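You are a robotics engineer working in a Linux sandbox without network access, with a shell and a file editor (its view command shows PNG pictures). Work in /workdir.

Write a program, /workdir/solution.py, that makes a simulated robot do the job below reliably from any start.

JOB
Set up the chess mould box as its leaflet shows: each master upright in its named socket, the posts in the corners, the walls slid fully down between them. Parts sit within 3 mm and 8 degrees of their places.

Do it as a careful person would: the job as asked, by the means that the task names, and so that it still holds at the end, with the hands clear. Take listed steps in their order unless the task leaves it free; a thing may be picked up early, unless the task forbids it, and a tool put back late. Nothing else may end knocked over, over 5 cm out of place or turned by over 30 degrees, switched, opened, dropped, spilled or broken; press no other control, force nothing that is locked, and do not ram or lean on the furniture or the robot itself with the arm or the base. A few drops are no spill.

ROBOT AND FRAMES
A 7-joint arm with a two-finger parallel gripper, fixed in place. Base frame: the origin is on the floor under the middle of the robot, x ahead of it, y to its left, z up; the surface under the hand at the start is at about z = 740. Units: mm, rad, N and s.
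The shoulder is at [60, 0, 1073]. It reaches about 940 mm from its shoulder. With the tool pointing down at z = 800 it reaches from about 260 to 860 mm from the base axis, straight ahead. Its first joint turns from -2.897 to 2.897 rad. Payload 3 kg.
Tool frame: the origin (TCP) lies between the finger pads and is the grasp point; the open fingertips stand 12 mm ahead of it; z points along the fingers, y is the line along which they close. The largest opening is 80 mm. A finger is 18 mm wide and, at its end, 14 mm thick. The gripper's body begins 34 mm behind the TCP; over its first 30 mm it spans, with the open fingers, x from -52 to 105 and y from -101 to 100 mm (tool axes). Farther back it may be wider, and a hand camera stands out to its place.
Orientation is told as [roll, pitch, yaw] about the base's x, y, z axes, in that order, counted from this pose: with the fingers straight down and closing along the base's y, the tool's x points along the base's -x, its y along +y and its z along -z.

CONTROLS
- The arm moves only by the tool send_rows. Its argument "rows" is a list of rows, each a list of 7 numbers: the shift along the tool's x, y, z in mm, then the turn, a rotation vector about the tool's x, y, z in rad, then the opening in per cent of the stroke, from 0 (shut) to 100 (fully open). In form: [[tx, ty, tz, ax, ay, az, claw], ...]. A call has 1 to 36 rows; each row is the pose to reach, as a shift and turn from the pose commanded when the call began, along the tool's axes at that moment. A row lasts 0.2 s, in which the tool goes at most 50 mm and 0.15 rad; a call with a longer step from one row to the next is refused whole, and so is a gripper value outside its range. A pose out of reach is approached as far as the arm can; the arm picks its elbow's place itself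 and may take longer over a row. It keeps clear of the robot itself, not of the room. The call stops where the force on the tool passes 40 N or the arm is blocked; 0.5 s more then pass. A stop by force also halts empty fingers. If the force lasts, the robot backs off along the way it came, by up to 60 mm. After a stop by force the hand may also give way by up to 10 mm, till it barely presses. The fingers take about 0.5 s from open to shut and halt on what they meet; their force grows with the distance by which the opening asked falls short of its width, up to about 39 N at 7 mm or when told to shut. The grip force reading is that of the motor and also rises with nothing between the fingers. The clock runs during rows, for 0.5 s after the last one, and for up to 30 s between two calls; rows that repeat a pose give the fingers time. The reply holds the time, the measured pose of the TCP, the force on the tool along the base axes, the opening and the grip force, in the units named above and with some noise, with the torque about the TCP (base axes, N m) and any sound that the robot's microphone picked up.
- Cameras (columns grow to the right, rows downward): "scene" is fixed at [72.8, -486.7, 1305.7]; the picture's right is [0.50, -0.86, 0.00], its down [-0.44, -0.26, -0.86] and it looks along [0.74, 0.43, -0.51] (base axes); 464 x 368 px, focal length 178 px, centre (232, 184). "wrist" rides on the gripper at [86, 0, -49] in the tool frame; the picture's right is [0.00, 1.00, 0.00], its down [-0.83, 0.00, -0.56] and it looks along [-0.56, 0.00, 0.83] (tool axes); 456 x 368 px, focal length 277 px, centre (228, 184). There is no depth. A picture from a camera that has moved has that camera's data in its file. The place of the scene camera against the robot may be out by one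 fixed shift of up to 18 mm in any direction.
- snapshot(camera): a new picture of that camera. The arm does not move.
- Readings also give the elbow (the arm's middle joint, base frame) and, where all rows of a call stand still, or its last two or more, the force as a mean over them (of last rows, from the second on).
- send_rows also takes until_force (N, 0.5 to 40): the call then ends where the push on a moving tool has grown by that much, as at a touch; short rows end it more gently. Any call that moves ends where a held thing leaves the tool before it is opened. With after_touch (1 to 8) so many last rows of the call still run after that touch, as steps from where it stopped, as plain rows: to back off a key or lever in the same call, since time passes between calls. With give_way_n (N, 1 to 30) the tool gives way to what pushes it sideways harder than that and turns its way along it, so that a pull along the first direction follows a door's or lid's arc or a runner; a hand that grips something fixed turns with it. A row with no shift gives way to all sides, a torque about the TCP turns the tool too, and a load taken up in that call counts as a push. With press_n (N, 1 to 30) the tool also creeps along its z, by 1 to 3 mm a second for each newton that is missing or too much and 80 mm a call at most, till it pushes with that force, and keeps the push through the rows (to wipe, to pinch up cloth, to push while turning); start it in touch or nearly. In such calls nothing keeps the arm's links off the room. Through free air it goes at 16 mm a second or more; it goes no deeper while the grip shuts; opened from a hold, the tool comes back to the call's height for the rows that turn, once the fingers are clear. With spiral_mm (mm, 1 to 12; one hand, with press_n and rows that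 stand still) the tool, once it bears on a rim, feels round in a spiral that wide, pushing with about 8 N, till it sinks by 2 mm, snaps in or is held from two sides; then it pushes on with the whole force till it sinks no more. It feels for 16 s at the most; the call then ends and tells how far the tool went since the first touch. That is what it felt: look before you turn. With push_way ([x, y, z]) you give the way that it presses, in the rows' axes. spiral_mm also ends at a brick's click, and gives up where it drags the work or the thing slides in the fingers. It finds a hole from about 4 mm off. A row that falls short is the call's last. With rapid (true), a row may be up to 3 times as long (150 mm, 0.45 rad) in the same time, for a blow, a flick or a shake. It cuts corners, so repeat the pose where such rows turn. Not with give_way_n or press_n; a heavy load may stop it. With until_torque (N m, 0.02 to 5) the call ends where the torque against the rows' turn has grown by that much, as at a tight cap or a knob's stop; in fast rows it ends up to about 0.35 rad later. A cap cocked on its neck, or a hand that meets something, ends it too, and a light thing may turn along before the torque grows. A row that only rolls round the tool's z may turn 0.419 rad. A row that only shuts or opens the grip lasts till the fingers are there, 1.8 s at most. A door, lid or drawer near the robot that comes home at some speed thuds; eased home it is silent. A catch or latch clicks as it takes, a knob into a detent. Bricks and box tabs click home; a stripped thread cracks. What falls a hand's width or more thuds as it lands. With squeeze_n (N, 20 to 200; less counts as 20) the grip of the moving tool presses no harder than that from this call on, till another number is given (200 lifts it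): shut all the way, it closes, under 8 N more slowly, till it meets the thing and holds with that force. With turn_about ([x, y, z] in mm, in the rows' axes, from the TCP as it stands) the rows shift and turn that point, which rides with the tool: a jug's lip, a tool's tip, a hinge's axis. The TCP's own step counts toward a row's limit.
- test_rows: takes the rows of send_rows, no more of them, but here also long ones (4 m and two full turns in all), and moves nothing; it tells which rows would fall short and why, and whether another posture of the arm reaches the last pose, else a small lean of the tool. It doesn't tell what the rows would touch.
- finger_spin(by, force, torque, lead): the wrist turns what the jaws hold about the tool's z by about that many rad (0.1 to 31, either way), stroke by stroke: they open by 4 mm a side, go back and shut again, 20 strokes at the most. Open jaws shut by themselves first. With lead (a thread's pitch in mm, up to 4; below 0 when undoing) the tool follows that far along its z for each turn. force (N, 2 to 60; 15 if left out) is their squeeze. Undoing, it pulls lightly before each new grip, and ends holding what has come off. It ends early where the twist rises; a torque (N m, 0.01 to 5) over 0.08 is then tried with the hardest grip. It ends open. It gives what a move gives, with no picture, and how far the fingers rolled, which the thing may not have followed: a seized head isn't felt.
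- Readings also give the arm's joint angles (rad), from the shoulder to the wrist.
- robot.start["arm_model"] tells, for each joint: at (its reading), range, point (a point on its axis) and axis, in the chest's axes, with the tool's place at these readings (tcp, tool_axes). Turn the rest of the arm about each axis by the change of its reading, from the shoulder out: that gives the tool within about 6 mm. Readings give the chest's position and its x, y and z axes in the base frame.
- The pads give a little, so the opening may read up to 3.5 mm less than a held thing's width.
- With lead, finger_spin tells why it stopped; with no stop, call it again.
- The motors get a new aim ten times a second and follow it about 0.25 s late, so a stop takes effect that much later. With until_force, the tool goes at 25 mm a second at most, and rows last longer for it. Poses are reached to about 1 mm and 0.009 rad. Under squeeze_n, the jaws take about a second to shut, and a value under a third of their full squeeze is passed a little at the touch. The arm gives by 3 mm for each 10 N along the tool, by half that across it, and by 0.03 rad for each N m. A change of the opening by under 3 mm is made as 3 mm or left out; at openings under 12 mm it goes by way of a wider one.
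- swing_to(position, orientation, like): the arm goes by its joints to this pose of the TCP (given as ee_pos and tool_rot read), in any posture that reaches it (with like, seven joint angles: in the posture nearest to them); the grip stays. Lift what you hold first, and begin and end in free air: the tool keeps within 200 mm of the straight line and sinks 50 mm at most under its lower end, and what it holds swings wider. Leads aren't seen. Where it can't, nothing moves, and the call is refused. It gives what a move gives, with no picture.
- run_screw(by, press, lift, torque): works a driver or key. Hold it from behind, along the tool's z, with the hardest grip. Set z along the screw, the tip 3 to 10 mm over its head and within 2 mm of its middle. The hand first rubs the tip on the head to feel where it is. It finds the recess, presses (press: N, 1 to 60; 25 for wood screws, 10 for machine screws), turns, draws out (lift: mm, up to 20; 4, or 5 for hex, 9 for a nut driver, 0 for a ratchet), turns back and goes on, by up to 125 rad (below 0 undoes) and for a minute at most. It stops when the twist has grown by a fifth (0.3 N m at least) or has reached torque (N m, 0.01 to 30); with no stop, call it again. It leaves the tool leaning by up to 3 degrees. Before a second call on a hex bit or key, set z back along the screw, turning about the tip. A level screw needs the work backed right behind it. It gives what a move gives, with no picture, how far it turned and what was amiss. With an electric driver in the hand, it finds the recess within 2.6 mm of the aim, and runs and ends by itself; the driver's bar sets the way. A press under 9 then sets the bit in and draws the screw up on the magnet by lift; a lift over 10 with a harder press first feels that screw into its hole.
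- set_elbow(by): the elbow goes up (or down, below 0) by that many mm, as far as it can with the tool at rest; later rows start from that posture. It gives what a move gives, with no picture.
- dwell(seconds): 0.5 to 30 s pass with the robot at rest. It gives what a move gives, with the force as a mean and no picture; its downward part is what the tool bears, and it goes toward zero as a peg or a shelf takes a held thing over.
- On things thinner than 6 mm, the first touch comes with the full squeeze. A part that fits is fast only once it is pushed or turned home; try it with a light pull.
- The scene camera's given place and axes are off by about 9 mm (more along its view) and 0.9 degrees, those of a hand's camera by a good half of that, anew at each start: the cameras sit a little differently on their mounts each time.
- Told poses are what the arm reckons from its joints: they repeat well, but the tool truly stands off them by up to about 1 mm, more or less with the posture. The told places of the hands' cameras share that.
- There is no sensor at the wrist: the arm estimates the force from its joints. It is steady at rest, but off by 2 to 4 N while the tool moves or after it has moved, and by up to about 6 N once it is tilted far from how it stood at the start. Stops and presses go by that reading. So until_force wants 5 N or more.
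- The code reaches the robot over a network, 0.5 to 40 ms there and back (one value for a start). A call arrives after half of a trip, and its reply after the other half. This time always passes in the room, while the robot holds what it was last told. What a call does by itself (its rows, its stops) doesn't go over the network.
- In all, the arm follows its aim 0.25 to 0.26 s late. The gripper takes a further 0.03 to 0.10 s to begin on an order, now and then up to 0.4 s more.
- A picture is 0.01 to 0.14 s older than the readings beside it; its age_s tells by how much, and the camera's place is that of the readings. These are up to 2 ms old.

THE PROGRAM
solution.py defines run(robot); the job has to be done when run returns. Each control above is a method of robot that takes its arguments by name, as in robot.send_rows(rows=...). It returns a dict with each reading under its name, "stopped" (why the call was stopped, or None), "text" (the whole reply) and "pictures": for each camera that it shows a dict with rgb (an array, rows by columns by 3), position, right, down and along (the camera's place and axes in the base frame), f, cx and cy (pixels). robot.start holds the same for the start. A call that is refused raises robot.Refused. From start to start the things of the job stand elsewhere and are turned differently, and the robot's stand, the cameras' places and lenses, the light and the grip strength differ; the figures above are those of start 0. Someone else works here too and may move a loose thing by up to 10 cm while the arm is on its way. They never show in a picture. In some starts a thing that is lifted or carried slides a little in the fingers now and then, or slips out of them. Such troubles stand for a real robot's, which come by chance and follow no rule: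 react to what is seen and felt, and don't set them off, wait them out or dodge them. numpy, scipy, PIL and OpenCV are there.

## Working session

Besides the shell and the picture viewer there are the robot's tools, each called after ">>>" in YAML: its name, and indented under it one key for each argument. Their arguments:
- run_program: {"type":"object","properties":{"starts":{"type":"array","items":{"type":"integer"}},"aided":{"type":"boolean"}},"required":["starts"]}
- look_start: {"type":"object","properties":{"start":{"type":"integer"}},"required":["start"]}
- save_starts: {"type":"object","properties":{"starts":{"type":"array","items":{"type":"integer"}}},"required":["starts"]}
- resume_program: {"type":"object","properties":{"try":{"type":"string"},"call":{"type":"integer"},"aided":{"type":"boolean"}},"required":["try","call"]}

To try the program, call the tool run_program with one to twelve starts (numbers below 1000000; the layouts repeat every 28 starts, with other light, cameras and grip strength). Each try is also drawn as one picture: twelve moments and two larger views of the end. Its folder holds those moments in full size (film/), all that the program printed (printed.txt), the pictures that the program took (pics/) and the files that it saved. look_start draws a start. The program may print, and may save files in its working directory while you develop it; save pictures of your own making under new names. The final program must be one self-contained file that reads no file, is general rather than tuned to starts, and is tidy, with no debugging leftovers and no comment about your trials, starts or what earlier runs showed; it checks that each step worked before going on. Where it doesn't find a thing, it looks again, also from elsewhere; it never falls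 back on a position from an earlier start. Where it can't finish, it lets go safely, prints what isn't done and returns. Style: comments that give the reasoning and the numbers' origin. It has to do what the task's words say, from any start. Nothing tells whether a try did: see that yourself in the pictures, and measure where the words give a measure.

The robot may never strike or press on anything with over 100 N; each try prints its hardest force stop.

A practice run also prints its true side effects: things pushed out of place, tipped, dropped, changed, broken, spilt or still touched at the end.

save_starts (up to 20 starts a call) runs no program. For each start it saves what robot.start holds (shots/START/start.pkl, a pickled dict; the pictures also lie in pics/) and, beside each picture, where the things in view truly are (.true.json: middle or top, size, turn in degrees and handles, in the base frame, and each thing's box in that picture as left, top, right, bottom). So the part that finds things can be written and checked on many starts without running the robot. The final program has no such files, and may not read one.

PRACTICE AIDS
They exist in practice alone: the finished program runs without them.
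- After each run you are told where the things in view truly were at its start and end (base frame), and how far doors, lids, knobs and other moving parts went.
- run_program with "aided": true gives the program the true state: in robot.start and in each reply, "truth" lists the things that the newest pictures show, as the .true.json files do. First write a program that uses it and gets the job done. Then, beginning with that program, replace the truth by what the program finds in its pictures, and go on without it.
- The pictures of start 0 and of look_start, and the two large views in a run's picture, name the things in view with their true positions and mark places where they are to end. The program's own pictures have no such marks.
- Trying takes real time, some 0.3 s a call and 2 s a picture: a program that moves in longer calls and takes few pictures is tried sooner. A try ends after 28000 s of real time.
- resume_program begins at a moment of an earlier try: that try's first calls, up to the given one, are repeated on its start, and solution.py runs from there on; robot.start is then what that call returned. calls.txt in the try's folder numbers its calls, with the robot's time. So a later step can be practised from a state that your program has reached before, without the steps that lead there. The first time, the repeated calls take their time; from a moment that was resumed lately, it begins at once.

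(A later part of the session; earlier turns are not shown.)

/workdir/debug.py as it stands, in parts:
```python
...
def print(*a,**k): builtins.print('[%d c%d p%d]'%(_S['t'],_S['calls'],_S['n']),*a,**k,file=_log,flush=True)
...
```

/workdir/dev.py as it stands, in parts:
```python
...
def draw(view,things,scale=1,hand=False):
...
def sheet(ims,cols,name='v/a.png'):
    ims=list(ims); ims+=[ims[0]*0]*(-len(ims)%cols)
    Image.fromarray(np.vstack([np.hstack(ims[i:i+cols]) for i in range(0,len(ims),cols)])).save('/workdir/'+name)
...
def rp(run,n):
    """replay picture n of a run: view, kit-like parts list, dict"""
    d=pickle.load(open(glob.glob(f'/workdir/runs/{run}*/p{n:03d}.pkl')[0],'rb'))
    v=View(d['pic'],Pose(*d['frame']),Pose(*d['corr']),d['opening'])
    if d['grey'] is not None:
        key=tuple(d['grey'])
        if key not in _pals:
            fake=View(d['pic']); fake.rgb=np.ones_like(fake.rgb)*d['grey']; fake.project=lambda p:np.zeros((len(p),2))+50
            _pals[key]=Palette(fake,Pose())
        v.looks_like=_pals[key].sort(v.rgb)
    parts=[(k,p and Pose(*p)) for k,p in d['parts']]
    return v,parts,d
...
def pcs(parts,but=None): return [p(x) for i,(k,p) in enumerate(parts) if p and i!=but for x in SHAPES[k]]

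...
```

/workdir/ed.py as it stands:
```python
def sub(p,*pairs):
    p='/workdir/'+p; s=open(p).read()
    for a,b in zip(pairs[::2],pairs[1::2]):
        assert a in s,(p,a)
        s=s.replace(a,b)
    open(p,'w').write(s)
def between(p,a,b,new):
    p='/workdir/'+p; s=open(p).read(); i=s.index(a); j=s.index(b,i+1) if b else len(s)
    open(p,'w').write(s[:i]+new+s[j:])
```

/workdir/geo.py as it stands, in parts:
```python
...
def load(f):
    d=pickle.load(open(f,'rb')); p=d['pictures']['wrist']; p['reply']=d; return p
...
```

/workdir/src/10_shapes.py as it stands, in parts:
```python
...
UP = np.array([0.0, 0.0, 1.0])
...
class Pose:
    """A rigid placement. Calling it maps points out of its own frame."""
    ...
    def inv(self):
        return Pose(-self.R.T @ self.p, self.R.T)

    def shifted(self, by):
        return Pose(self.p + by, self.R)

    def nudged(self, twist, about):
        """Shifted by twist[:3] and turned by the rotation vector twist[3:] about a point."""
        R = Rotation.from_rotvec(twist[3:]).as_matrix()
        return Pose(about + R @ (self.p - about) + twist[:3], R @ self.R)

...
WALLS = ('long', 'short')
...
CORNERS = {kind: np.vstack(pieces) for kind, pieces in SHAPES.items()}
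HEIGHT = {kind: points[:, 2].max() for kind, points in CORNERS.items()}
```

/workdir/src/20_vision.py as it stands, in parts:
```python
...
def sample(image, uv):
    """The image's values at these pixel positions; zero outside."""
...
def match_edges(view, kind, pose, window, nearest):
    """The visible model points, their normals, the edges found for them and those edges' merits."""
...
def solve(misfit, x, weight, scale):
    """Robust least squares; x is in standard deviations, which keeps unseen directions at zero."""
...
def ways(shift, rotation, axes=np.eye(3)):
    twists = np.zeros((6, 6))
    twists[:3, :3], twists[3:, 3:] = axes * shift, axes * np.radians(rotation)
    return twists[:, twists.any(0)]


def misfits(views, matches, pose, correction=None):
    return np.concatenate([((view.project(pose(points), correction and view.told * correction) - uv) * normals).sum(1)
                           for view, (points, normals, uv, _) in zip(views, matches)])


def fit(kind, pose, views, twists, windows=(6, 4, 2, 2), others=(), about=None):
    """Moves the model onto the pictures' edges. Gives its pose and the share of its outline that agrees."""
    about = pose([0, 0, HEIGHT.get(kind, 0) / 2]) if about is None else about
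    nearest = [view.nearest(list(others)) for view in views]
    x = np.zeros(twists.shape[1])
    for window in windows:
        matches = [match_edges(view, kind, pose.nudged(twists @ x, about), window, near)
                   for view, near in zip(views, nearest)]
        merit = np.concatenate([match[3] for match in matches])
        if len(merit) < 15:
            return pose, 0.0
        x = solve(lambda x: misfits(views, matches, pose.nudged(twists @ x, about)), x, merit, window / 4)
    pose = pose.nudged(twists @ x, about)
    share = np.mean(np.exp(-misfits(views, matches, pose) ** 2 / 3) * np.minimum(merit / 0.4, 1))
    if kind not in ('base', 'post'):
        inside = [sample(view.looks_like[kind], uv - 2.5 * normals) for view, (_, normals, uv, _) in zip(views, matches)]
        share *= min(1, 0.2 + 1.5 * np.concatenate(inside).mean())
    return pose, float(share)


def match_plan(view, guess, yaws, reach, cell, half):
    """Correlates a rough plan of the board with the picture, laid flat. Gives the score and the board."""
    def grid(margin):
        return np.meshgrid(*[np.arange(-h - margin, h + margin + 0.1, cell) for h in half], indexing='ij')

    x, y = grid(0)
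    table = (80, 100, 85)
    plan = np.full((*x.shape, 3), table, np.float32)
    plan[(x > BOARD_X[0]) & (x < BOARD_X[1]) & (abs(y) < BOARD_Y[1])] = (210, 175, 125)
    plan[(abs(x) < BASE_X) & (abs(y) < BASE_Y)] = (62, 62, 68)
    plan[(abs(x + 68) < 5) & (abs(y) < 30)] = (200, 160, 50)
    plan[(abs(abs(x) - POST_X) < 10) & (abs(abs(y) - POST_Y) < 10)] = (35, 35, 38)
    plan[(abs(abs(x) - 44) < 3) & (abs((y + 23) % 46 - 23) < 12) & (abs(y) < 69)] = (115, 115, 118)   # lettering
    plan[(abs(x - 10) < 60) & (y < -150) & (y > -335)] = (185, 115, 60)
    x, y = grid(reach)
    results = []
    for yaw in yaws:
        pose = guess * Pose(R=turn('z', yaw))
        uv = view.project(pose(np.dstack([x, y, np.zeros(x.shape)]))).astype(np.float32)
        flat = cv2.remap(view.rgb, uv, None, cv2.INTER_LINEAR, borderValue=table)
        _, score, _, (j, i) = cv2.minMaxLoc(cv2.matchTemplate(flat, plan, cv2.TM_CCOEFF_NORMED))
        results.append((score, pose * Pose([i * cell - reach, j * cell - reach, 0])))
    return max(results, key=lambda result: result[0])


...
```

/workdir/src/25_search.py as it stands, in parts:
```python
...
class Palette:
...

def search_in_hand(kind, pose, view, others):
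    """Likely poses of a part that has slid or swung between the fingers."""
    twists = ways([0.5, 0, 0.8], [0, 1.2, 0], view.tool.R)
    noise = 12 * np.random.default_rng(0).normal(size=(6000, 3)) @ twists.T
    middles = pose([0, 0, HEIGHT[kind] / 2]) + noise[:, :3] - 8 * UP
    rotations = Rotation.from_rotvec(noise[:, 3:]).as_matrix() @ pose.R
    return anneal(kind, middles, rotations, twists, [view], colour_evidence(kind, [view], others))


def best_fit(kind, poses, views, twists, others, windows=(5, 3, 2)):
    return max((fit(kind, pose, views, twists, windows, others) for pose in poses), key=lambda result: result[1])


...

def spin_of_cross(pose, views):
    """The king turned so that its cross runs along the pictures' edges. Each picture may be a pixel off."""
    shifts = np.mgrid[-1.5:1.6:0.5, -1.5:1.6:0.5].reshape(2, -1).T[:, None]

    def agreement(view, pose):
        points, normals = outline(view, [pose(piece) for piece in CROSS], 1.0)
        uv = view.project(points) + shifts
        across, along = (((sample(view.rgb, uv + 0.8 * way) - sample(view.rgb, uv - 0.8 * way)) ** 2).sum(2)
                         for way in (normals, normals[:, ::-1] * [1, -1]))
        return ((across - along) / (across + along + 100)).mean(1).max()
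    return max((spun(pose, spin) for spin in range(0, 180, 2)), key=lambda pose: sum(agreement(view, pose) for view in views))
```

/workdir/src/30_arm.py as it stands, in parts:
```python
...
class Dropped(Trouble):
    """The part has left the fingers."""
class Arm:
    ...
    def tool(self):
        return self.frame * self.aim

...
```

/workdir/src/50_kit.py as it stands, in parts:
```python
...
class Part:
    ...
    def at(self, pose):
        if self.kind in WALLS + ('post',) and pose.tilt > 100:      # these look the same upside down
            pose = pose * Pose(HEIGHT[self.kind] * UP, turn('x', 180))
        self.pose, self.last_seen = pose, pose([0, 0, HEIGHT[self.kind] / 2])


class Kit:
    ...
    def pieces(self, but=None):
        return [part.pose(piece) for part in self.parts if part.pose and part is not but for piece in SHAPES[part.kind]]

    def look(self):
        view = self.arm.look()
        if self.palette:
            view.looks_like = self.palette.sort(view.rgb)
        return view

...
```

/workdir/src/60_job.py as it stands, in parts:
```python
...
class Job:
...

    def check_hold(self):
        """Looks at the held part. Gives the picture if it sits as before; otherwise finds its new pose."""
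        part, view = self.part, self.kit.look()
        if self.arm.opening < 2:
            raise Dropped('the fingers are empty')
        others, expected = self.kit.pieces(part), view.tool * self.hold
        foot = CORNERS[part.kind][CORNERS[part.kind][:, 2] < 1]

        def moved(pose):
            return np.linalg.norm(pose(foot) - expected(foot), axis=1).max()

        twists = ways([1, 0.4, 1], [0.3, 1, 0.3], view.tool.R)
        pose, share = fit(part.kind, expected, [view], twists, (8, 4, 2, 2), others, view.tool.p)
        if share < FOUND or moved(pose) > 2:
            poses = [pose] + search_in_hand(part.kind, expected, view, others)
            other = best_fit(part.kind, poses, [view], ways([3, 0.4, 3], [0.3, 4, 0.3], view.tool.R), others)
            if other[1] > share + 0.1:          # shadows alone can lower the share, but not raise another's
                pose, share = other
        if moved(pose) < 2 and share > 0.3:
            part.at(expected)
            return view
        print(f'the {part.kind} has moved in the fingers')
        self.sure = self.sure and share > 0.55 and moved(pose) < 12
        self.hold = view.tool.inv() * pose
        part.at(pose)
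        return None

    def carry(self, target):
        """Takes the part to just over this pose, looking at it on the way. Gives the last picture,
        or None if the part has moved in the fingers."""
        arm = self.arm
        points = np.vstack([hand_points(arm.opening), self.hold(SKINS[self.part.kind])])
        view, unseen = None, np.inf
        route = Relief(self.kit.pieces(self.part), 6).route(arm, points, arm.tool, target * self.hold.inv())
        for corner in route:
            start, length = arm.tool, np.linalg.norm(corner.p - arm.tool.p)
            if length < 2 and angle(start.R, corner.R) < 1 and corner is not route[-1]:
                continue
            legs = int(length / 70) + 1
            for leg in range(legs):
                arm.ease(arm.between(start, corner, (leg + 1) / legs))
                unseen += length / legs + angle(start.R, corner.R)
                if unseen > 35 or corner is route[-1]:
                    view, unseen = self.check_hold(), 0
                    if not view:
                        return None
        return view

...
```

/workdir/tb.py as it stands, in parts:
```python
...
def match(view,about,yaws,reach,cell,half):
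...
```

View /workdir/v/a.png

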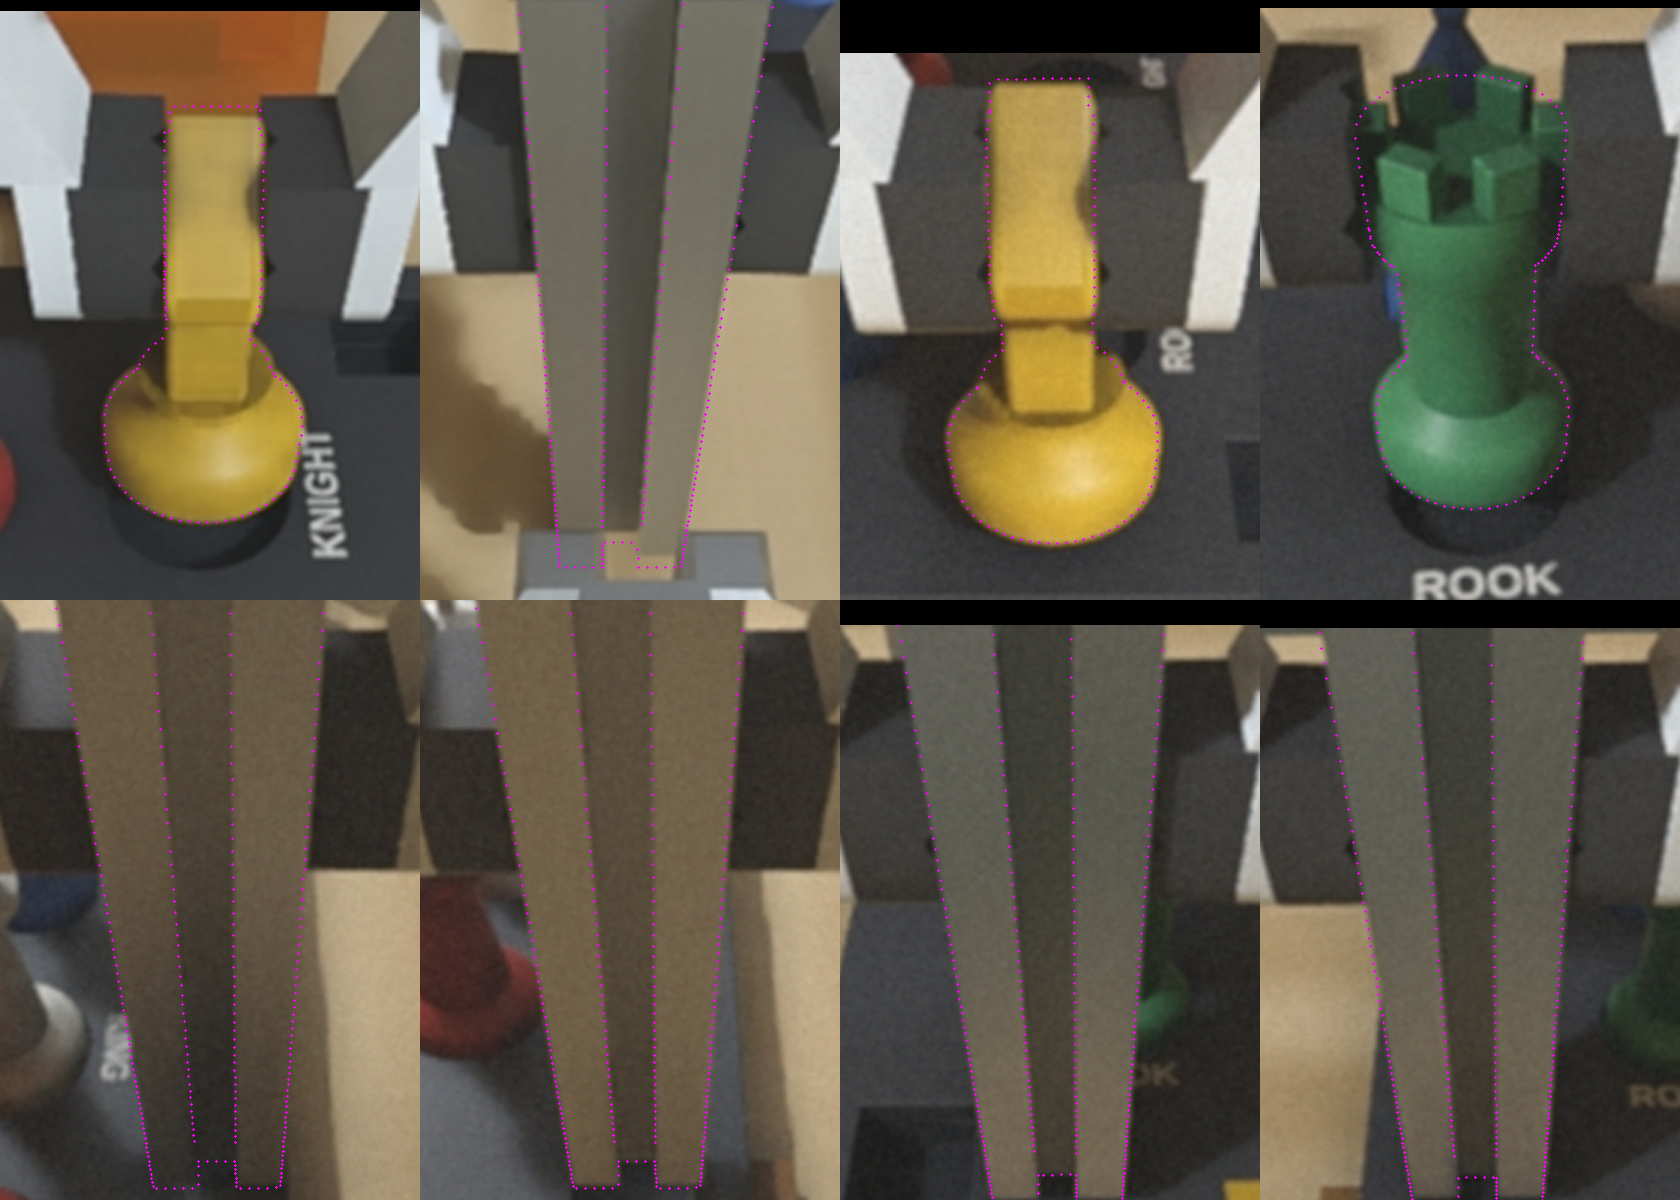

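```bash
cd /workdir && sed -n '/c44[78] /,/c488 /p' runs/015_start14/log.txt | cut -c1-150; sed -n '/c356 /,/c380 /p' runs/015_start2/log.txt | cut -c1-150; cat > t1.py <<'EOF'
from dev import *
ims=[]
for run,n in (('015_start14',195),('015_start14',196),('015_start14',197),('015_start14',198),('015_start2',147),('015_start2',148),('015_start2',149),('015_start2',150)):
    v,parts,d=rp(run,n); k=parts[d['held']][0]; p=v.tool*Pose(*d['hold'])
    im=draw(v,[(k,p)]+[(a,b) for a,b in parts if a=='post'],2); ims.append(im[:,256:-256])
sheet(ims,4)
EOF
python3 t1.py
```

```text
[742 c447 p181]    seek long [-170.  -293.3  -22.5] y-90.7 t78.4  (true-est [0.4 0.1 0.5] y0 t103)
[742 c447 p181] PICK long [   0.6 -325.3  -17.2] y-0.1 t0.1
[753 c453 p183]    gripped 4.8 yaw -0 tilt 0 q0.86 d[-0.2 -0.3  0. ]  (true-est [0.1 0.4 1.2] y0 t0)
[755 c455 p184]    hold True q0.96 d[ 0.7 -0.2 -0.4] at [   0. -325.    8.]  (true-est [0.2 0.5 1.2] y0 t0)
[759 c457 p185]    hold True q0.92 d[ 0.6 -0.1 -0.3] at [  51. -297.    7.]  (true-est [-0.1  0.3  0.6] y0 t0)
[762 c459 p186]    hold True q0.93 d[ 0.4 -0.2 -0. ] at [ 101. -268.    7.]  (true-est [0.3 0.6 0.8] y0 t0)
[767 c461 p187]    hold True q0.89 d[-0.2 -0.6 -0.2] at [  71. -298.    8.]  (true-est [0.4 0.5 0.5] y0 t0)
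[770 c463 p188]    hold True q0.90 d[-0.2 -0.6 -0.4] at [  83. -236.    8.]  (true-est [0.2 0.9 1.4] y0 t0)
[774 c465 p189]    hold True q0.98 d[-0.1 -0.6 -0.4] at [  95. -176.    7.]  (true-est [0.2 0.2 1.2] y0 t0)
[777 c467 p190]    hold True q0.97 d[-0.2 -0.6 -0.5] at [ 107. -114.    7.]  (true-est [0.3 0.5 1.2] y0 t0)
[781 c469 p191]    hold True q0.98 d[-0.2 -0.7 -0.7] at [ 99. -57.   7.]  (true-est [0.2 0.5 1. ] y0 t0)
[784 c471 p192]    hold True q0.97 d[-0.2 -0.7 -0.6] at [91. -1.  7.]  (true-est [0.2 1.2 1.1] y0 t0)
[786 c473 p193]    hold True q0.98 d[-0.1 -0.4 -0. ] at [78. -1.  9.]  (true-est [0.5 0.1 0.5] y0 t6)
[788 c475 p194]    hold True q0.97 d[-0.1 -0.4  0.2] at [74.  0. 49.]  (true-est [0.3 0.5 1.3] y0 t6)
[791 c477 p195]    hold True q0.97 d[-0.1 -0.4  0.1] at [71. -0. 85.]  (true-est [-0.4  0.8  1. ] y0 t6)
[792 c479 p196]    hold True q0.97 d[ 0.  -0.5  0.2] at [55. -3. 87.]  (true-est [0.1 0.2 0.6] y0 t3)
[792 c479 p196]    base q0.58 d[0.5 0.8 0. ] [0.  0.3 0. ] y0.1 t0.0
[799 c485 p197]    hold True q0.93 d[-0.  -0.3 -0.2] at [55.  1. 75.]  (true-est [0.  0.9 0.6] y0 t1)
[800 c486 p197]       stop: stopped in row 5: the force on the tool changed by as much as was asked; th [-1.0, 0.6, -2.0] 4.8
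[802 c487 p197]       stop: stopped in row 4: the force on the tool changed by as much as was asked; th [-1.2, -0.5, 0.5] 4.8
[802 c487 p197]    lower left 61.5
[802 c487 p197] the wall does not go down; putting the long down
[802 c488 p198] the long has moved in the fingers
[564 c356 p141] the long has moved in the fingers
[564 c356 p141]    hold False q0.62 d[  0.2 -11.1  -6.3] at [ 84. 105.   2.]  (true-est [-0.3  0.2  2.4] y0 t0)
[566 c358 p142]    hold True q0.91 d[ 0.2 -0.1 -0.5] at [ 84. 105.   5.]  (true-est [-0.2  0.4  2.1] y0 t0)
[570 c361 p143]    hold True q0.94 d[-0.5  0.1 -0.2] at [88. 53.  4.]  (true-est [ 0.  -0.5  2.9] y0 t2)
[573 c363 p144]    hold True q0.89 d[ 0.4 -0.3 -0.7] at [93. -1.  4.]  (true-est [0.  0.8 2.7] y0 t2)
[575 c365 p145]    hold True q0.92 d[-0.5  0.3  0.1] at [80. -1.  6.]  (true-est [-1.1  0.1  2.1] y0 t6)
[577 c367 p146]    hold True q0.95 d[-0.3  0.3  0. ] at [75. -0. 45.]  (true-est [-0.9  0.4  2.4] y0 t6)
[580 c369 p147]    hold True q0.95 d[-0.1  0.2 -0.2] at [71. -1. 82.]  (true-est [-0.4  0.   2.6] y0 t6)
[581 c371 p148]    hold True q0.94 d[-0.2  0.3 -0.2] at [55. -3. 84.]  (true-est [0.1 0.3 3. ] y0 t1)
[581 c371 p148]    base q0.59 d[0.2 0.7 0. ] [-0.9  0.3  0. ] y-0.0 t0.0
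[587 c377 p149]    hold True q0.92 d[-0.   0.2 -0.1] at [55. -0. 72.]  (true-est [0.3 0.3 2.1] y0 t2)
[589 c378 p149]       stop: stopped in row 5: the force on the tool changed by as much as was asked; th [-0.1, -0.1, 1.1] 4.8
[590 c379 p149]       stop: stopped in row 4: the force on the tool changed by as much as was asked; th [0.5, 1.4, -1.2] 4.8
[590 c379 p149]    lower left 55.5
[590 c379 p149] the wall does not go down; putting the long down
[590 c380 p150]    hold True q0.48 d[-0.3  1.7 -1.2] at [56. -0. 55.]  (true-est [-0.7  9.5 -6.6] y0 t25)
```

View /workdir/v/a.png

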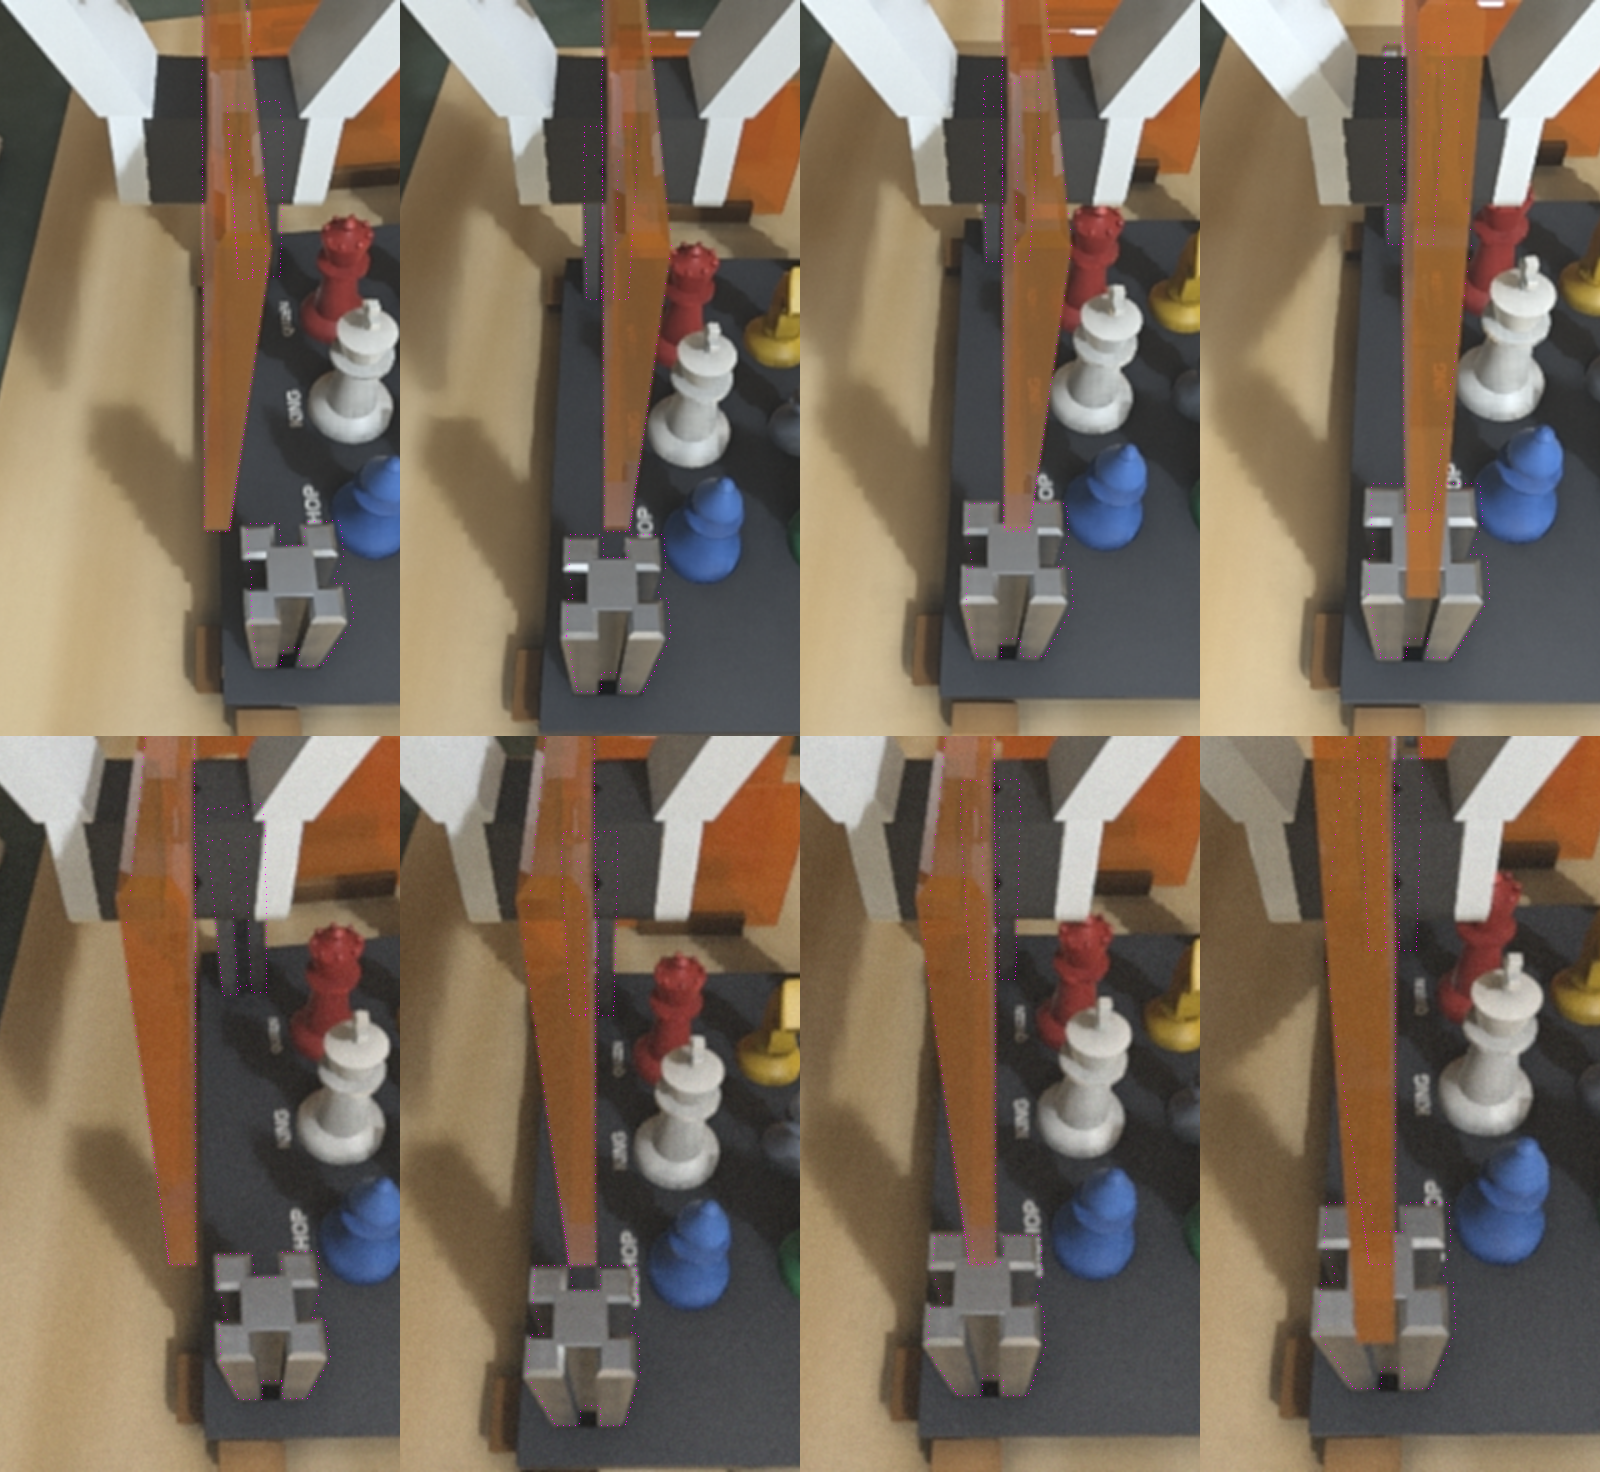

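```bash
cd /workdir && cat > t1.py <<'EOF'
from dev import *
for run,ns in (('015_start14',(17,22,52,55,62,69,81,89,103,111,183,184,190,195,196,197,198,211,212,213,214,215)),('015_start2',(147,148,149))):
  for n in ns:
    v,parts,d=rp(run,n); a=Pose(*d['aim'])
    print(n,d['held'],v.tool.p,v.tool.p-a.p,np.degrees(Rotation.from_matrix(v.tool.R@a.R.T).as_rotvec()))
EOF
python3 t1.py;  sed -n '/c52[0-9] /,/c539 /p' runs/015_start14/log.txt | cut -c1-150
```

```text
17 None [ -9.62 146.69 112.86] [-0.24 -0.57  0.86] [0.23 0.08 0.03]
22 0 [ 21.72 -46.85  53.27] [-0.25 -0.85 -0.13] [0.25 0.01 0.09]
52 3 [-109.49  141.48   50.37] [ 1.01 -0.04  2.91] [-0.01  0.02 -0.09]
55 3 [-22.09 -46.52  50.32] [-0.09 -0.6   2.86] [ 0.3  -0.24 -0.09]
62 4 [-40.49  53.44  41.63] [-0.64  0.07  0.02] [-0.01  0.05  0.1 ]
69 5 [-43.26 107.5   40.47] [-2.3   1.84 -2.97] [0.45 0.2  0.04]
81 8 [ 57.38 -82.11  69.71] [ 0.24 -0.11 -0.11] [0.1  0.17 0.28]
89 7 [56.01 81.75 75.96] [ 0.31 -0.25  2.51] [0.31 0.01 0.34]
103 6 [-52.69 -82.92  76.33] [ 1.51 -0.77  3.11] [0.1  0.08 0.29]
111 9 [-56.7   81.71  76.34] [-0.19 -0.29  2.91] [ 0.27 -0.02  0.18]
183 None [ -28.92 -324.93   43.17] [-0.15 -0.11  4.41] [ 0.    0.19 -0.13]
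184 11 [ -29.06 -325.05   68.13] [-0.29 -0.23  4.69] [-0.    0.22 -0.13]
190 11 [106.93 -84.4   67.27] [-1.07 -0.4   3.82] [ 0.08 -0.05  0.21]
195 11 [ 64.27  29.2  145.48] [-0.3  -0.4   3.47] [ 0.09 -0.03  0.2 ]
196 11 [ 54.95  29.9  145.29] [-0.58 -0.46  3.58] [-0.06  0.11  0.27]
197 11 [ 55.08  29.95 135.06] [-0.89 -0.04  4.71] [0.39 0.16 0.19]
198 11 [ 55.8   29.1  121.78] [ 0.64 -0.2   6.05] [-0.25 -0.29 -0.01]
211 11 [71.34 28.21 60.97] [-1.79 -1.28  0.48] [0.49 0.71 0.02]
212 11 [ 67.9   28.59 100.65] [-1.03 -0.9   0.16] [0.5  0.74 0.02]
213 11 [ 64.28  28.45 137.85] [-0.76 -1.04  0.37] [0.5  0.75 0.03]
214 11 [ 55.29  29.37 137.77] [-0.69 -1.48  0.6 ] [ 0.43  0.31 -0.  ]
215 11 [ 55.16  28.61 126.38] [-0.79 -0.94  0.59] [0.67 0.39 0.04]
147 10 [ 64.47  28.72 141.37] [-0.36 -0.53  0.33] [ 0.02 -0.25  0.01]
148 10 [ 54.77  29.43 141.46] [-0.37 -0.56  0.72] [-0.02 -0.23  0.16]
149 10 [ 55.19  29.13 130.91] [-0.13 -0.37  1.55] [ 0.02 -0.37  0.1 ]
[850 c520 p210]    hold True q0.98 d[-0.2 -0.6 -0.5] at [90.  0.  2.]  (true-est [0.7 0.7 0.9] y0 t1)
[852 c522 p211]    hold True q0.99 d[-0.1 -0.2  0.1] at [76. -1.  5.]  (true-est [0.3 0.6 1.2] y0 t5)
[854 c524 p212]    hold True q0.98 d[-0.1 -0.3  0.2] at [73. -0. 45.]  (true-est [0.7 1.2 0.5] y0 t5)
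[857 c526 p213]    hold True q0.98 d[-0.  -0.2  0. ] at [69. -1. 82.]  (true-est [0.3 0.3 1.3] y0 t5)
[858 c528 p214]    hold True q0.97 d[-0.  -0.3  0.2] at [55. -3. 83.]  (true-est [-0.1  1.2  0.9] y0 t2)
[858 c528 p214]    base q0.60 d[-0.  -0.3  0. ] [ 0. -0.  0.] y0.1 t0.0
[865 c534 p215]    hold True q0.97 d[-0.  -0.4  0. ] at [55. -0. 70.]  (true-est [0.1 0.1 0.9] y0 t1)
[870 c536 p215]    lower left -0.8
[873 c539 p216]    base q0.67 d[-0.3  0.1  0. ] [-0.3  0.1  0. ] y0.1 t0.0
```

```bash
cd /workdir && python3 - <<'EOF'
from ed import *
between('src/20_vision.py','def fit(kind','def match_plan','''def agreement(kind, pose, views, matches):
    """For each visible point of the model, from 0 to 1: does the picture have the right edge there?"""
    merit = np.concatenate([match[3] for match in matches])
    return np.exp(-misfits(views, matches, pose) ** 2 / 3) * np.minimum(merit / 0.4, 1)


def fit(kind, pose, views, twists, windows=(6, 4, 2, 2), others=(), about=None):
    """Moves the model onto the pictures' edges. Gives its pose and the share of its outline that agrees."""
    about = pose([0, 0, HEIGHT.get(kind, 0) / 2]) if about is None else about
    nearest = [view.nearest(list(others)) for view in views]
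    x = np.zeros(twists.shape[1])
    for window in windows:
        matches = [match_edges(view, kind, pose.nudged(twists @ x, about), window, near)
                   for view, near in zip(views, nearest)]
        merit = np.concatenate([match[3] for match in matches])
        if len(merit) < 15:
            return pose, 0.0
        x = solve(lambda x: misfits(views, matches, pose.nudged(twists @ x, about)), x, merit, window / 4)
    pose = pose.nudged(twists @ x, about)
    share = agreement(kind, pose, views, matches).mean()
    if kind not in ('base', 'post'):
        inside = [sample(view.looks_like[kind], uv - 2.5 * normals) for view, (_, normals, uv, _) in zip(views, matches)]
        share *= min(1, 0.2 + 1.5 * np.concatenate(inside).mean())
    return pose, float(share)


''')
sub('src/25_search.py','def spin_of_cross','''def pose_in_hand(kind, expected, view, others):
    """Where a held part is, and its share. One picture can't tell a shift along the line of sight, so the
    plainest account is kept unless another is clearly better: it sits still, it slid down, or it swung."""
    nearest = view.nearest(others)
    sliding = ways([0, 0.4, 1], [0.3, 1.0 * (kind in WALLS), 0.3], view.tool.R)

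    def support(pose):                          # a sum, for a slid post agrees everywhere but at its ends
        return (agreement(kind, pose, [view], [match_edges(view, kind, pose, 2, nearest)]) - 0.5).sum()

    pose, share = fit(kind, expected, [view], sliding, (4, 2, 2), others, view.tool.p)
    slid = max((pose.shifted(-depth * UP) for depth in np.arange(2, 40, 1.5)), key=support)
    slid = fit(kind, slid, [view], sliding, (3, 2), others, view.tool.p)
    if support(slid[0]) > support(pose) + 10:
        pose, share = slid
    if share < 0.75:
        poses = [pose] + search_in_hand(kind, expected, view, others)
        swung = best_fit(kind, poses, [view], ways([3, 0.4, 3], [0.3, 4, 0.3], view.tool.R), others, (8, 4, 2, 2))
        if swung[1] > share + 0.15:
            return swung
    return pose, share


def spin_of_cross''')
between('src/60_job.py','    def check_hold','    def carry','''    def check_hold(self):
        """Looks at the held part. Gives the picture if it sits as before; otherwise notes its new pose."""
        part, view = self.part, self.kit.look()
        if self.arm.opening < 2:
            raise Dropped('the fingers are empty')
        expected = view.tool * self.hold
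        pose, share = pose_in_hand(part.kind, expected, view, self.kit.pieces(part))
        foot = CORNERS[part.kind][CORNERS[part.kind][:, 2] < 1]
        moved = np.linalg.norm(pose(foot) - expected(foot), axis=1).max()
        if moved < 2.5 and share > 0.3:
            part.at(expected)
            return view
        print(f'the {part.kind} has moved in the fingers')
        self.sure = self.sure and share > 0.55 and moved < 12 and part.kind not in WALLS
        self.hold = view.tool.inv() * pose
        part.at(pose)
        return None

''')
EOF
cat > t3.py <<'EOF'
from dev import *
import collections
S=collections.defaultdict(list)
for run in sys.argv[1:]:
 for dd in sorted(glob.glob(f'runs/{run}*')):
  for f in sorted(glob.glob(dd+'/p*.pkl')):
    n=int(f[-7:-4]); 
    if pickle.load(open(f,'rb'))['held'] is None: continue
    v,parts,d=rp(dd[5:]+'/',n) if 0 else rp(dd[5:],n)
    k=parts[d['held']][0]; e=v.tool*Pose(*d['hold']); F=Pose(*d['frame']); c=e([0,0,HEIGHT[k]/2])
    T=[t for t in d['truth'] or [] if k in t['name']]
    if not T: continue
    t=min(T,key=lambda t:np.linalg.norm(F(t['centre'])-c)); err=F(t['centre'])-c
    t0=time.time(); p,q=pose_in_hand(k,e,v,pcs(parts,d['held'])); t0=time.time()-t0
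    foot=CORNERS[k][CORNERS[k][:,2]<1]; mv=np.linalg.norm(p(foot)-e(foot),axis=1).max()
    real=np.linalg.norm(err)>2.5
    if real or mv>2.5 or q<.45: print(dd[5:],n,k,'true',err,'t%s'%t['tilt'],'| mv %.1f q%.2f'%(mv,q),'left',F(t['centre'])-p([0,0,HEIGHT[k]/2]),'t%.0f'%p.tilt)
    else: S[k].append((mv,q,t0))
for k,a in S.items(): a=np.array(a); print(k,len(a),'mv max %.1f mean %.1f q min %.2f med %.2f t %.2f'%(a[:,0].max(),a[:,0].mean(),a[:,1].min(),np.median(a[:,1]),a[:,2].mean()))
EOF
sed -i "s#glob.glob(f'/workdir/runs/{run}\*/p{n:03d}.pkl')\[0\]#sorted(glob.glob(f'/workdir/runs/{run}*/p{n:03d}.pkl'),key=len)[0]#" dev.py; time python3 t3.py 013 015
```

```text
015_start14 62 pawn true [0.2  0.89 0.43] t0 | mv 10.6 q0.76 left [12.12  0.79  4.19] t48
015_start14 167 long true [ 0.06 -2.09 -2.14] t0 | mv 5.4 q0.98 left [ 0.03 -1.36 -4.23] t2
015_start14 198 long true [ 0.27  8.92 -6.28] t19 | mv 29.3 q0.83 left [-0.12 -1.22 -0.69] t12
015_start14 201 long true [-0.41  0.12 -2.83] t19 | mv 1.3 q0.94 left [-0.36 -0.06 -3.54] t15
015_start14 203 long true [ 0.38 -0.95 -2.74] t5 | mv 1.3 q0.94 left [ 0.67 -1.29 -3.49] t1
015_start2 87 post true [  0.24   0.55 -18.27] t0 | mv 18.7 q0.85 left [0.15 0.55 0.38] t1
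015_start2 88 post true [  0.28  -0.48 -18.65] t0 | mv 0.4 q0.79 left [  0.28  -0.39 -18.96] t1
015_start2 89 post true [ -0.1   -0.38 -17.78] t0 | mv 0.5 q0.82 left [ -0.1   -0.26 -18.21] t1
015_start2 90 post true [  0.66   0.6  -18.22] t2 | mv 1.3 q0.81 left [  0.66   0.28 -18.34] t2
015_start2 91 post true [  0.36   0.51 -18.53] t2 | mv 1.3 q0.80 left [  0.36   0.22 -18.16] t1
015_start2 92 post true [  0.46  -0.33 -18.47] t0 | mv 0.6 q0.79 left [  0.45  -0.43 -18.76] t1
015_start2 143 long true [ 0.04 -0.47  2.92] t2 | mv 1.0 q0.94 left [ 0.49 -0.51  2.9 ] t1
015_start2 144 long true [0.02 0.81 2.71] t2 | mv 1.3 q0.89 left [-0.45  0.9   3.51] t1
015_start2 146 long true [-0.87  0.36  2.44] t6 | mv 0.9 q0.95 left [-0.73  0.27  2.92] t6
015_start2 147 long true [-0.38  0.    2.55] t6 | mv 0.6 q0.95 left [-0.35 -0.07  2.87] t6
015_start2 148 long true [0.07 0.33 2.98] t1 | mv 1.0 q0.94 left [0.23 0.27 3.55] t3
015_start2 150 long true [-0.73  9.53 -6.55] t25 | mv 46.3 q0.74 left [-0.61 -4.65  6.83] t18
015_start2 151 long true [-0.02  9.4  -6.77] t25 | mv 40.6 q0.94 left [-0.01  3.19 -7.82] t25
015_start2 152 long true [-0.73  9.92 -6.48] t25 | mv 64.1 q0.95 left [-1.75  2.1  15.05] t28
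015_start2 153 long true [-1.62 -3.29 19.24] t25 | mv 0.4 q0.81 left [-1.7  -3.3  18.85] t27
015_start2 154 long true [-1.26  6.21 18.14] t2 | mv 0.9 q0.81 left [-1.55  6.09 18.42] t1
015_start2 184 long true [-1.12 -0.5   2.46] t0 | mv 0.5 q0.83 left [-1.17 -0.45  2.87] t2
015_start2 185 long true [-0.72 -0.5   2.57] t0 | mv 0.5 q0.85 left [-0.76 -0.48  3.02] t2
015_start2 186 long true [-1.25 -0.43  2.53] t1 | mv 0.4 q0.82 left [-1.26 -0.26  2.56] t1
015_start2 187 long true [-1.68 -1.02  2.91] t1 | mv 0.4 q0.95 left [-1.76 -1.03  3.06] t1
queen 12 mv max 0.5 mean 0.3 q min 0.68 med 0.72 t 0.20
king 20 mv max 0.7 mean 0.4 q min 0.67 med 0.77 t 0.12
bishop 14 mv max 1.7 mean 0.7 q min 0.67 med 0.79 t 0.10
knight 22 mv max 0.6 mean 0.3 q min 0.64 med 0.74 t 0.12
pawn 11 mv max 0.2 mean 0.1 q min 0.52 med 0.71 t 0.18
rook 14 mv max 1.0 mean 0.5 q min 0.51 med 0.66 t 0.16
post 48 mv max 1.8 mean 0.8 q min 0.73 med 0.93 t 0.06
long 99 mv max 2.4 mean 1.0 q min 0.79 med 0.94 t 0.03
real	0m25.257s
user	0m35.658s
sys	0m0.499s
```

```bash
cd /workdir && python3 - <<'EOF'
from ed import *
sub('src/20_vision.py',"def agreement(kind, pose, views, matches):","def agreement(pose, views, matches, window):",
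"np.exp(-misfits(views, matches, pose) ** 2 / 3)","np.exp(-1.33 * (misfits(views, matches, pose) / window) ** 2)",
"agreement(kind, pose, views, matches).mean()","agreement(pose, views, matches, 2).mean()")
between('src/25_search.py','def search_in_hand','def best_fit','')
between('src/25_search.py','def pose_in_hand','def spin_of_cross','''def pose_in_hand(kind, expected, view, others):
    """Where a held part is, and its share. One picture can't tell a shift along the line of sight, so the
    plainest account is kept unless another is clearly better: it sits still, it slid down, or it swung."""
    nearest, tool = view.nearest(others), view.tool
    sliding = ways([0, 0.4, 1], [0.3, 1.0 * (kind in WALLS), 0.3], tool.R)

    def support(pose, window=2):                # a sum, for a slid post agrees everywhere but at its ends
        return (agreement(pose, [view], [match_edges(view, kind, pose, window, nearest)], window) - 0.5).sum()

    def refined(poses, window, twists):
        poses = sorted(poses, key=lambda pose: -support(pose, window))[:4]
        fits = [fit(kind, pose, [view], twists, (window + 2, 3, 2, 2), others, tool.p) for pose in poses]
        return max(fits, key=lambda result: support(result[0]))

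    pose, share = refined([expected], 2, sliding)
    slid = refined([pose.shifted(-depth * UP) for depth in np.arange(2, 40, 1.5)], 2, sliding)
    if support(slid[0]) > support(pose) + 10:
        pose, share = slid
    if share < 0.6 or kind in WALLS and share < 0.8:
        swung = refined([expected.shifted(-depth * UP).nudged([0, 0, 0, *swing * tool.R[:, 1]], tool.p)
                         for depth in range(0, 25, 4) for swing in np.radians(np.arange(-45, 46, 3))],
                        5, ways([2, 0.4, 3], [0.3, 3, 0.3], tool.R))
        if swung[1] > share + 0.15:
            return swung
    return pose, share


''')
EOF
python3 t3.py 013 015 | grep -v "left \[ *-\?[0-2]\.[0-9]* *-\?[0-2]\.[0-9]* *-\?[0-3]\.[0-9]* *\] t[0-6]$"; cat > t1.py <<'EOF'
from dev import *
ims=[]
for run,n in (('015_start14',62),('015_start2',87),('015_start2',88),('015_start2',91),('015_start14',198),('015_start2',150),('015_start2',151),('015_start2',152)):
    v,parts,d=rp(run,n); k=parts[d['held']][0]; p=v.tool*Pose(*d['hold'])
    p,q=pose_in_hand(k,p,v,pcs(parts,d['held']))
    im=draw(v,[(k,p)],2.01)[:736,:912]; ims.append(im[:,256:-256])
sheet(ims,4)
EOF
python3 t1.py
```

```text
015_start14 167 long true [ 0.06 -2.09 -2.14] t0 | mv 5.4 q0.98 left [ 0.02 -1.37 -4.23] t2
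015_start14 198 long true [ 0.27  8.92 -6.28] t19 | mv 40.6 q0.93 left [0.47 1.1  3.08] t19
015_start14 199 long true [-0.14 -1.3  -0.3 ] t19 | mv 2.8 q0.85 left [-0.08 -1.93 -1.03] t14
015_start14 201 long true [-0.41  0.12 -2.83] t19 | mv 1.3 q0.94 left [-0.36 -0.06 -3.52] t15
015_start2 88 post true [  0.28  -0.48 -18.65] t0 | mv 0.3 q0.78 left [  0.28  -0.38 -18.91] t1
015_start2 89 post true [ -0.1   -0.38 -17.78] t0 | mv 0.4 q0.81 left [ -0.1   -0.26 -18.12] t1
015_start2 90 post true [  0.66   0.6  -18.22] t2 | mv 1.3 q0.80 left [  0.66   0.27 -18.33] t2
015_start2 91 post true [  0.36   0.51 -18.53] t2 | mv 1.3 q0.80 left [  0.36   0.22 -18.19] t1
015_start2 92 post true [  0.46  -0.33 -18.47] t0 | mv 0.6 q0.80 left [  0.45  -0.43 -18.68] t1
015_start2 150 long true [-0.73  9.53 -6.55] t25 | mv 44.9 q0.96 left [-0.79  0.08 -0.56] t23
015_start2 151 long true [-0.02  9.4  -6.77] t25 | mv 45.0 q0.97 left [-0.01 -0.14 -1.41] t23
015_start2 152 long true [-0.73  9.92 -6.48] t25 | mv 43.2 q0.98 left [-1.1   0.82 -0.11] t22
015_start2 153 long true [-1.62 -3.29 19.24] t25 | mv 0.2 q0.81 left [-1.7  -3.28 19.08] t27
015_start2 154 long true [-1.26  6.21 18.14] t2 | mv 0.9 q0.81 left [-1.55  6.11 18.46] t1
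queen 12 mv max 0.5 mean 0.3 q min 0.68 med 0.72 t 0.12
king 20 mv max 0.8 mean 0.4 q min 0.69 med 0.77 t 0.12
bishop 14 mv max 1.7 mean 0.7 q min 0.66 med 0.79 t 0.11
knight 22 mv max 0.6 mean 0.3 q min 0.64 med 0.74 t 0.08
pawn 12 mv max 0.2 mean 0.1 q min 0.52 med 0.69 t 0.21
rook 14 mv max 1.1 mean 0.6 q min 0.51 med 0.66 t 0.10
post 48 mv max 1.9 mean 0.8 q min 0.73 med 0.93 t 0.10
long 97 mv max 2.4 mean 1.0 q min 0.79 med 0.95 t 0.07
```

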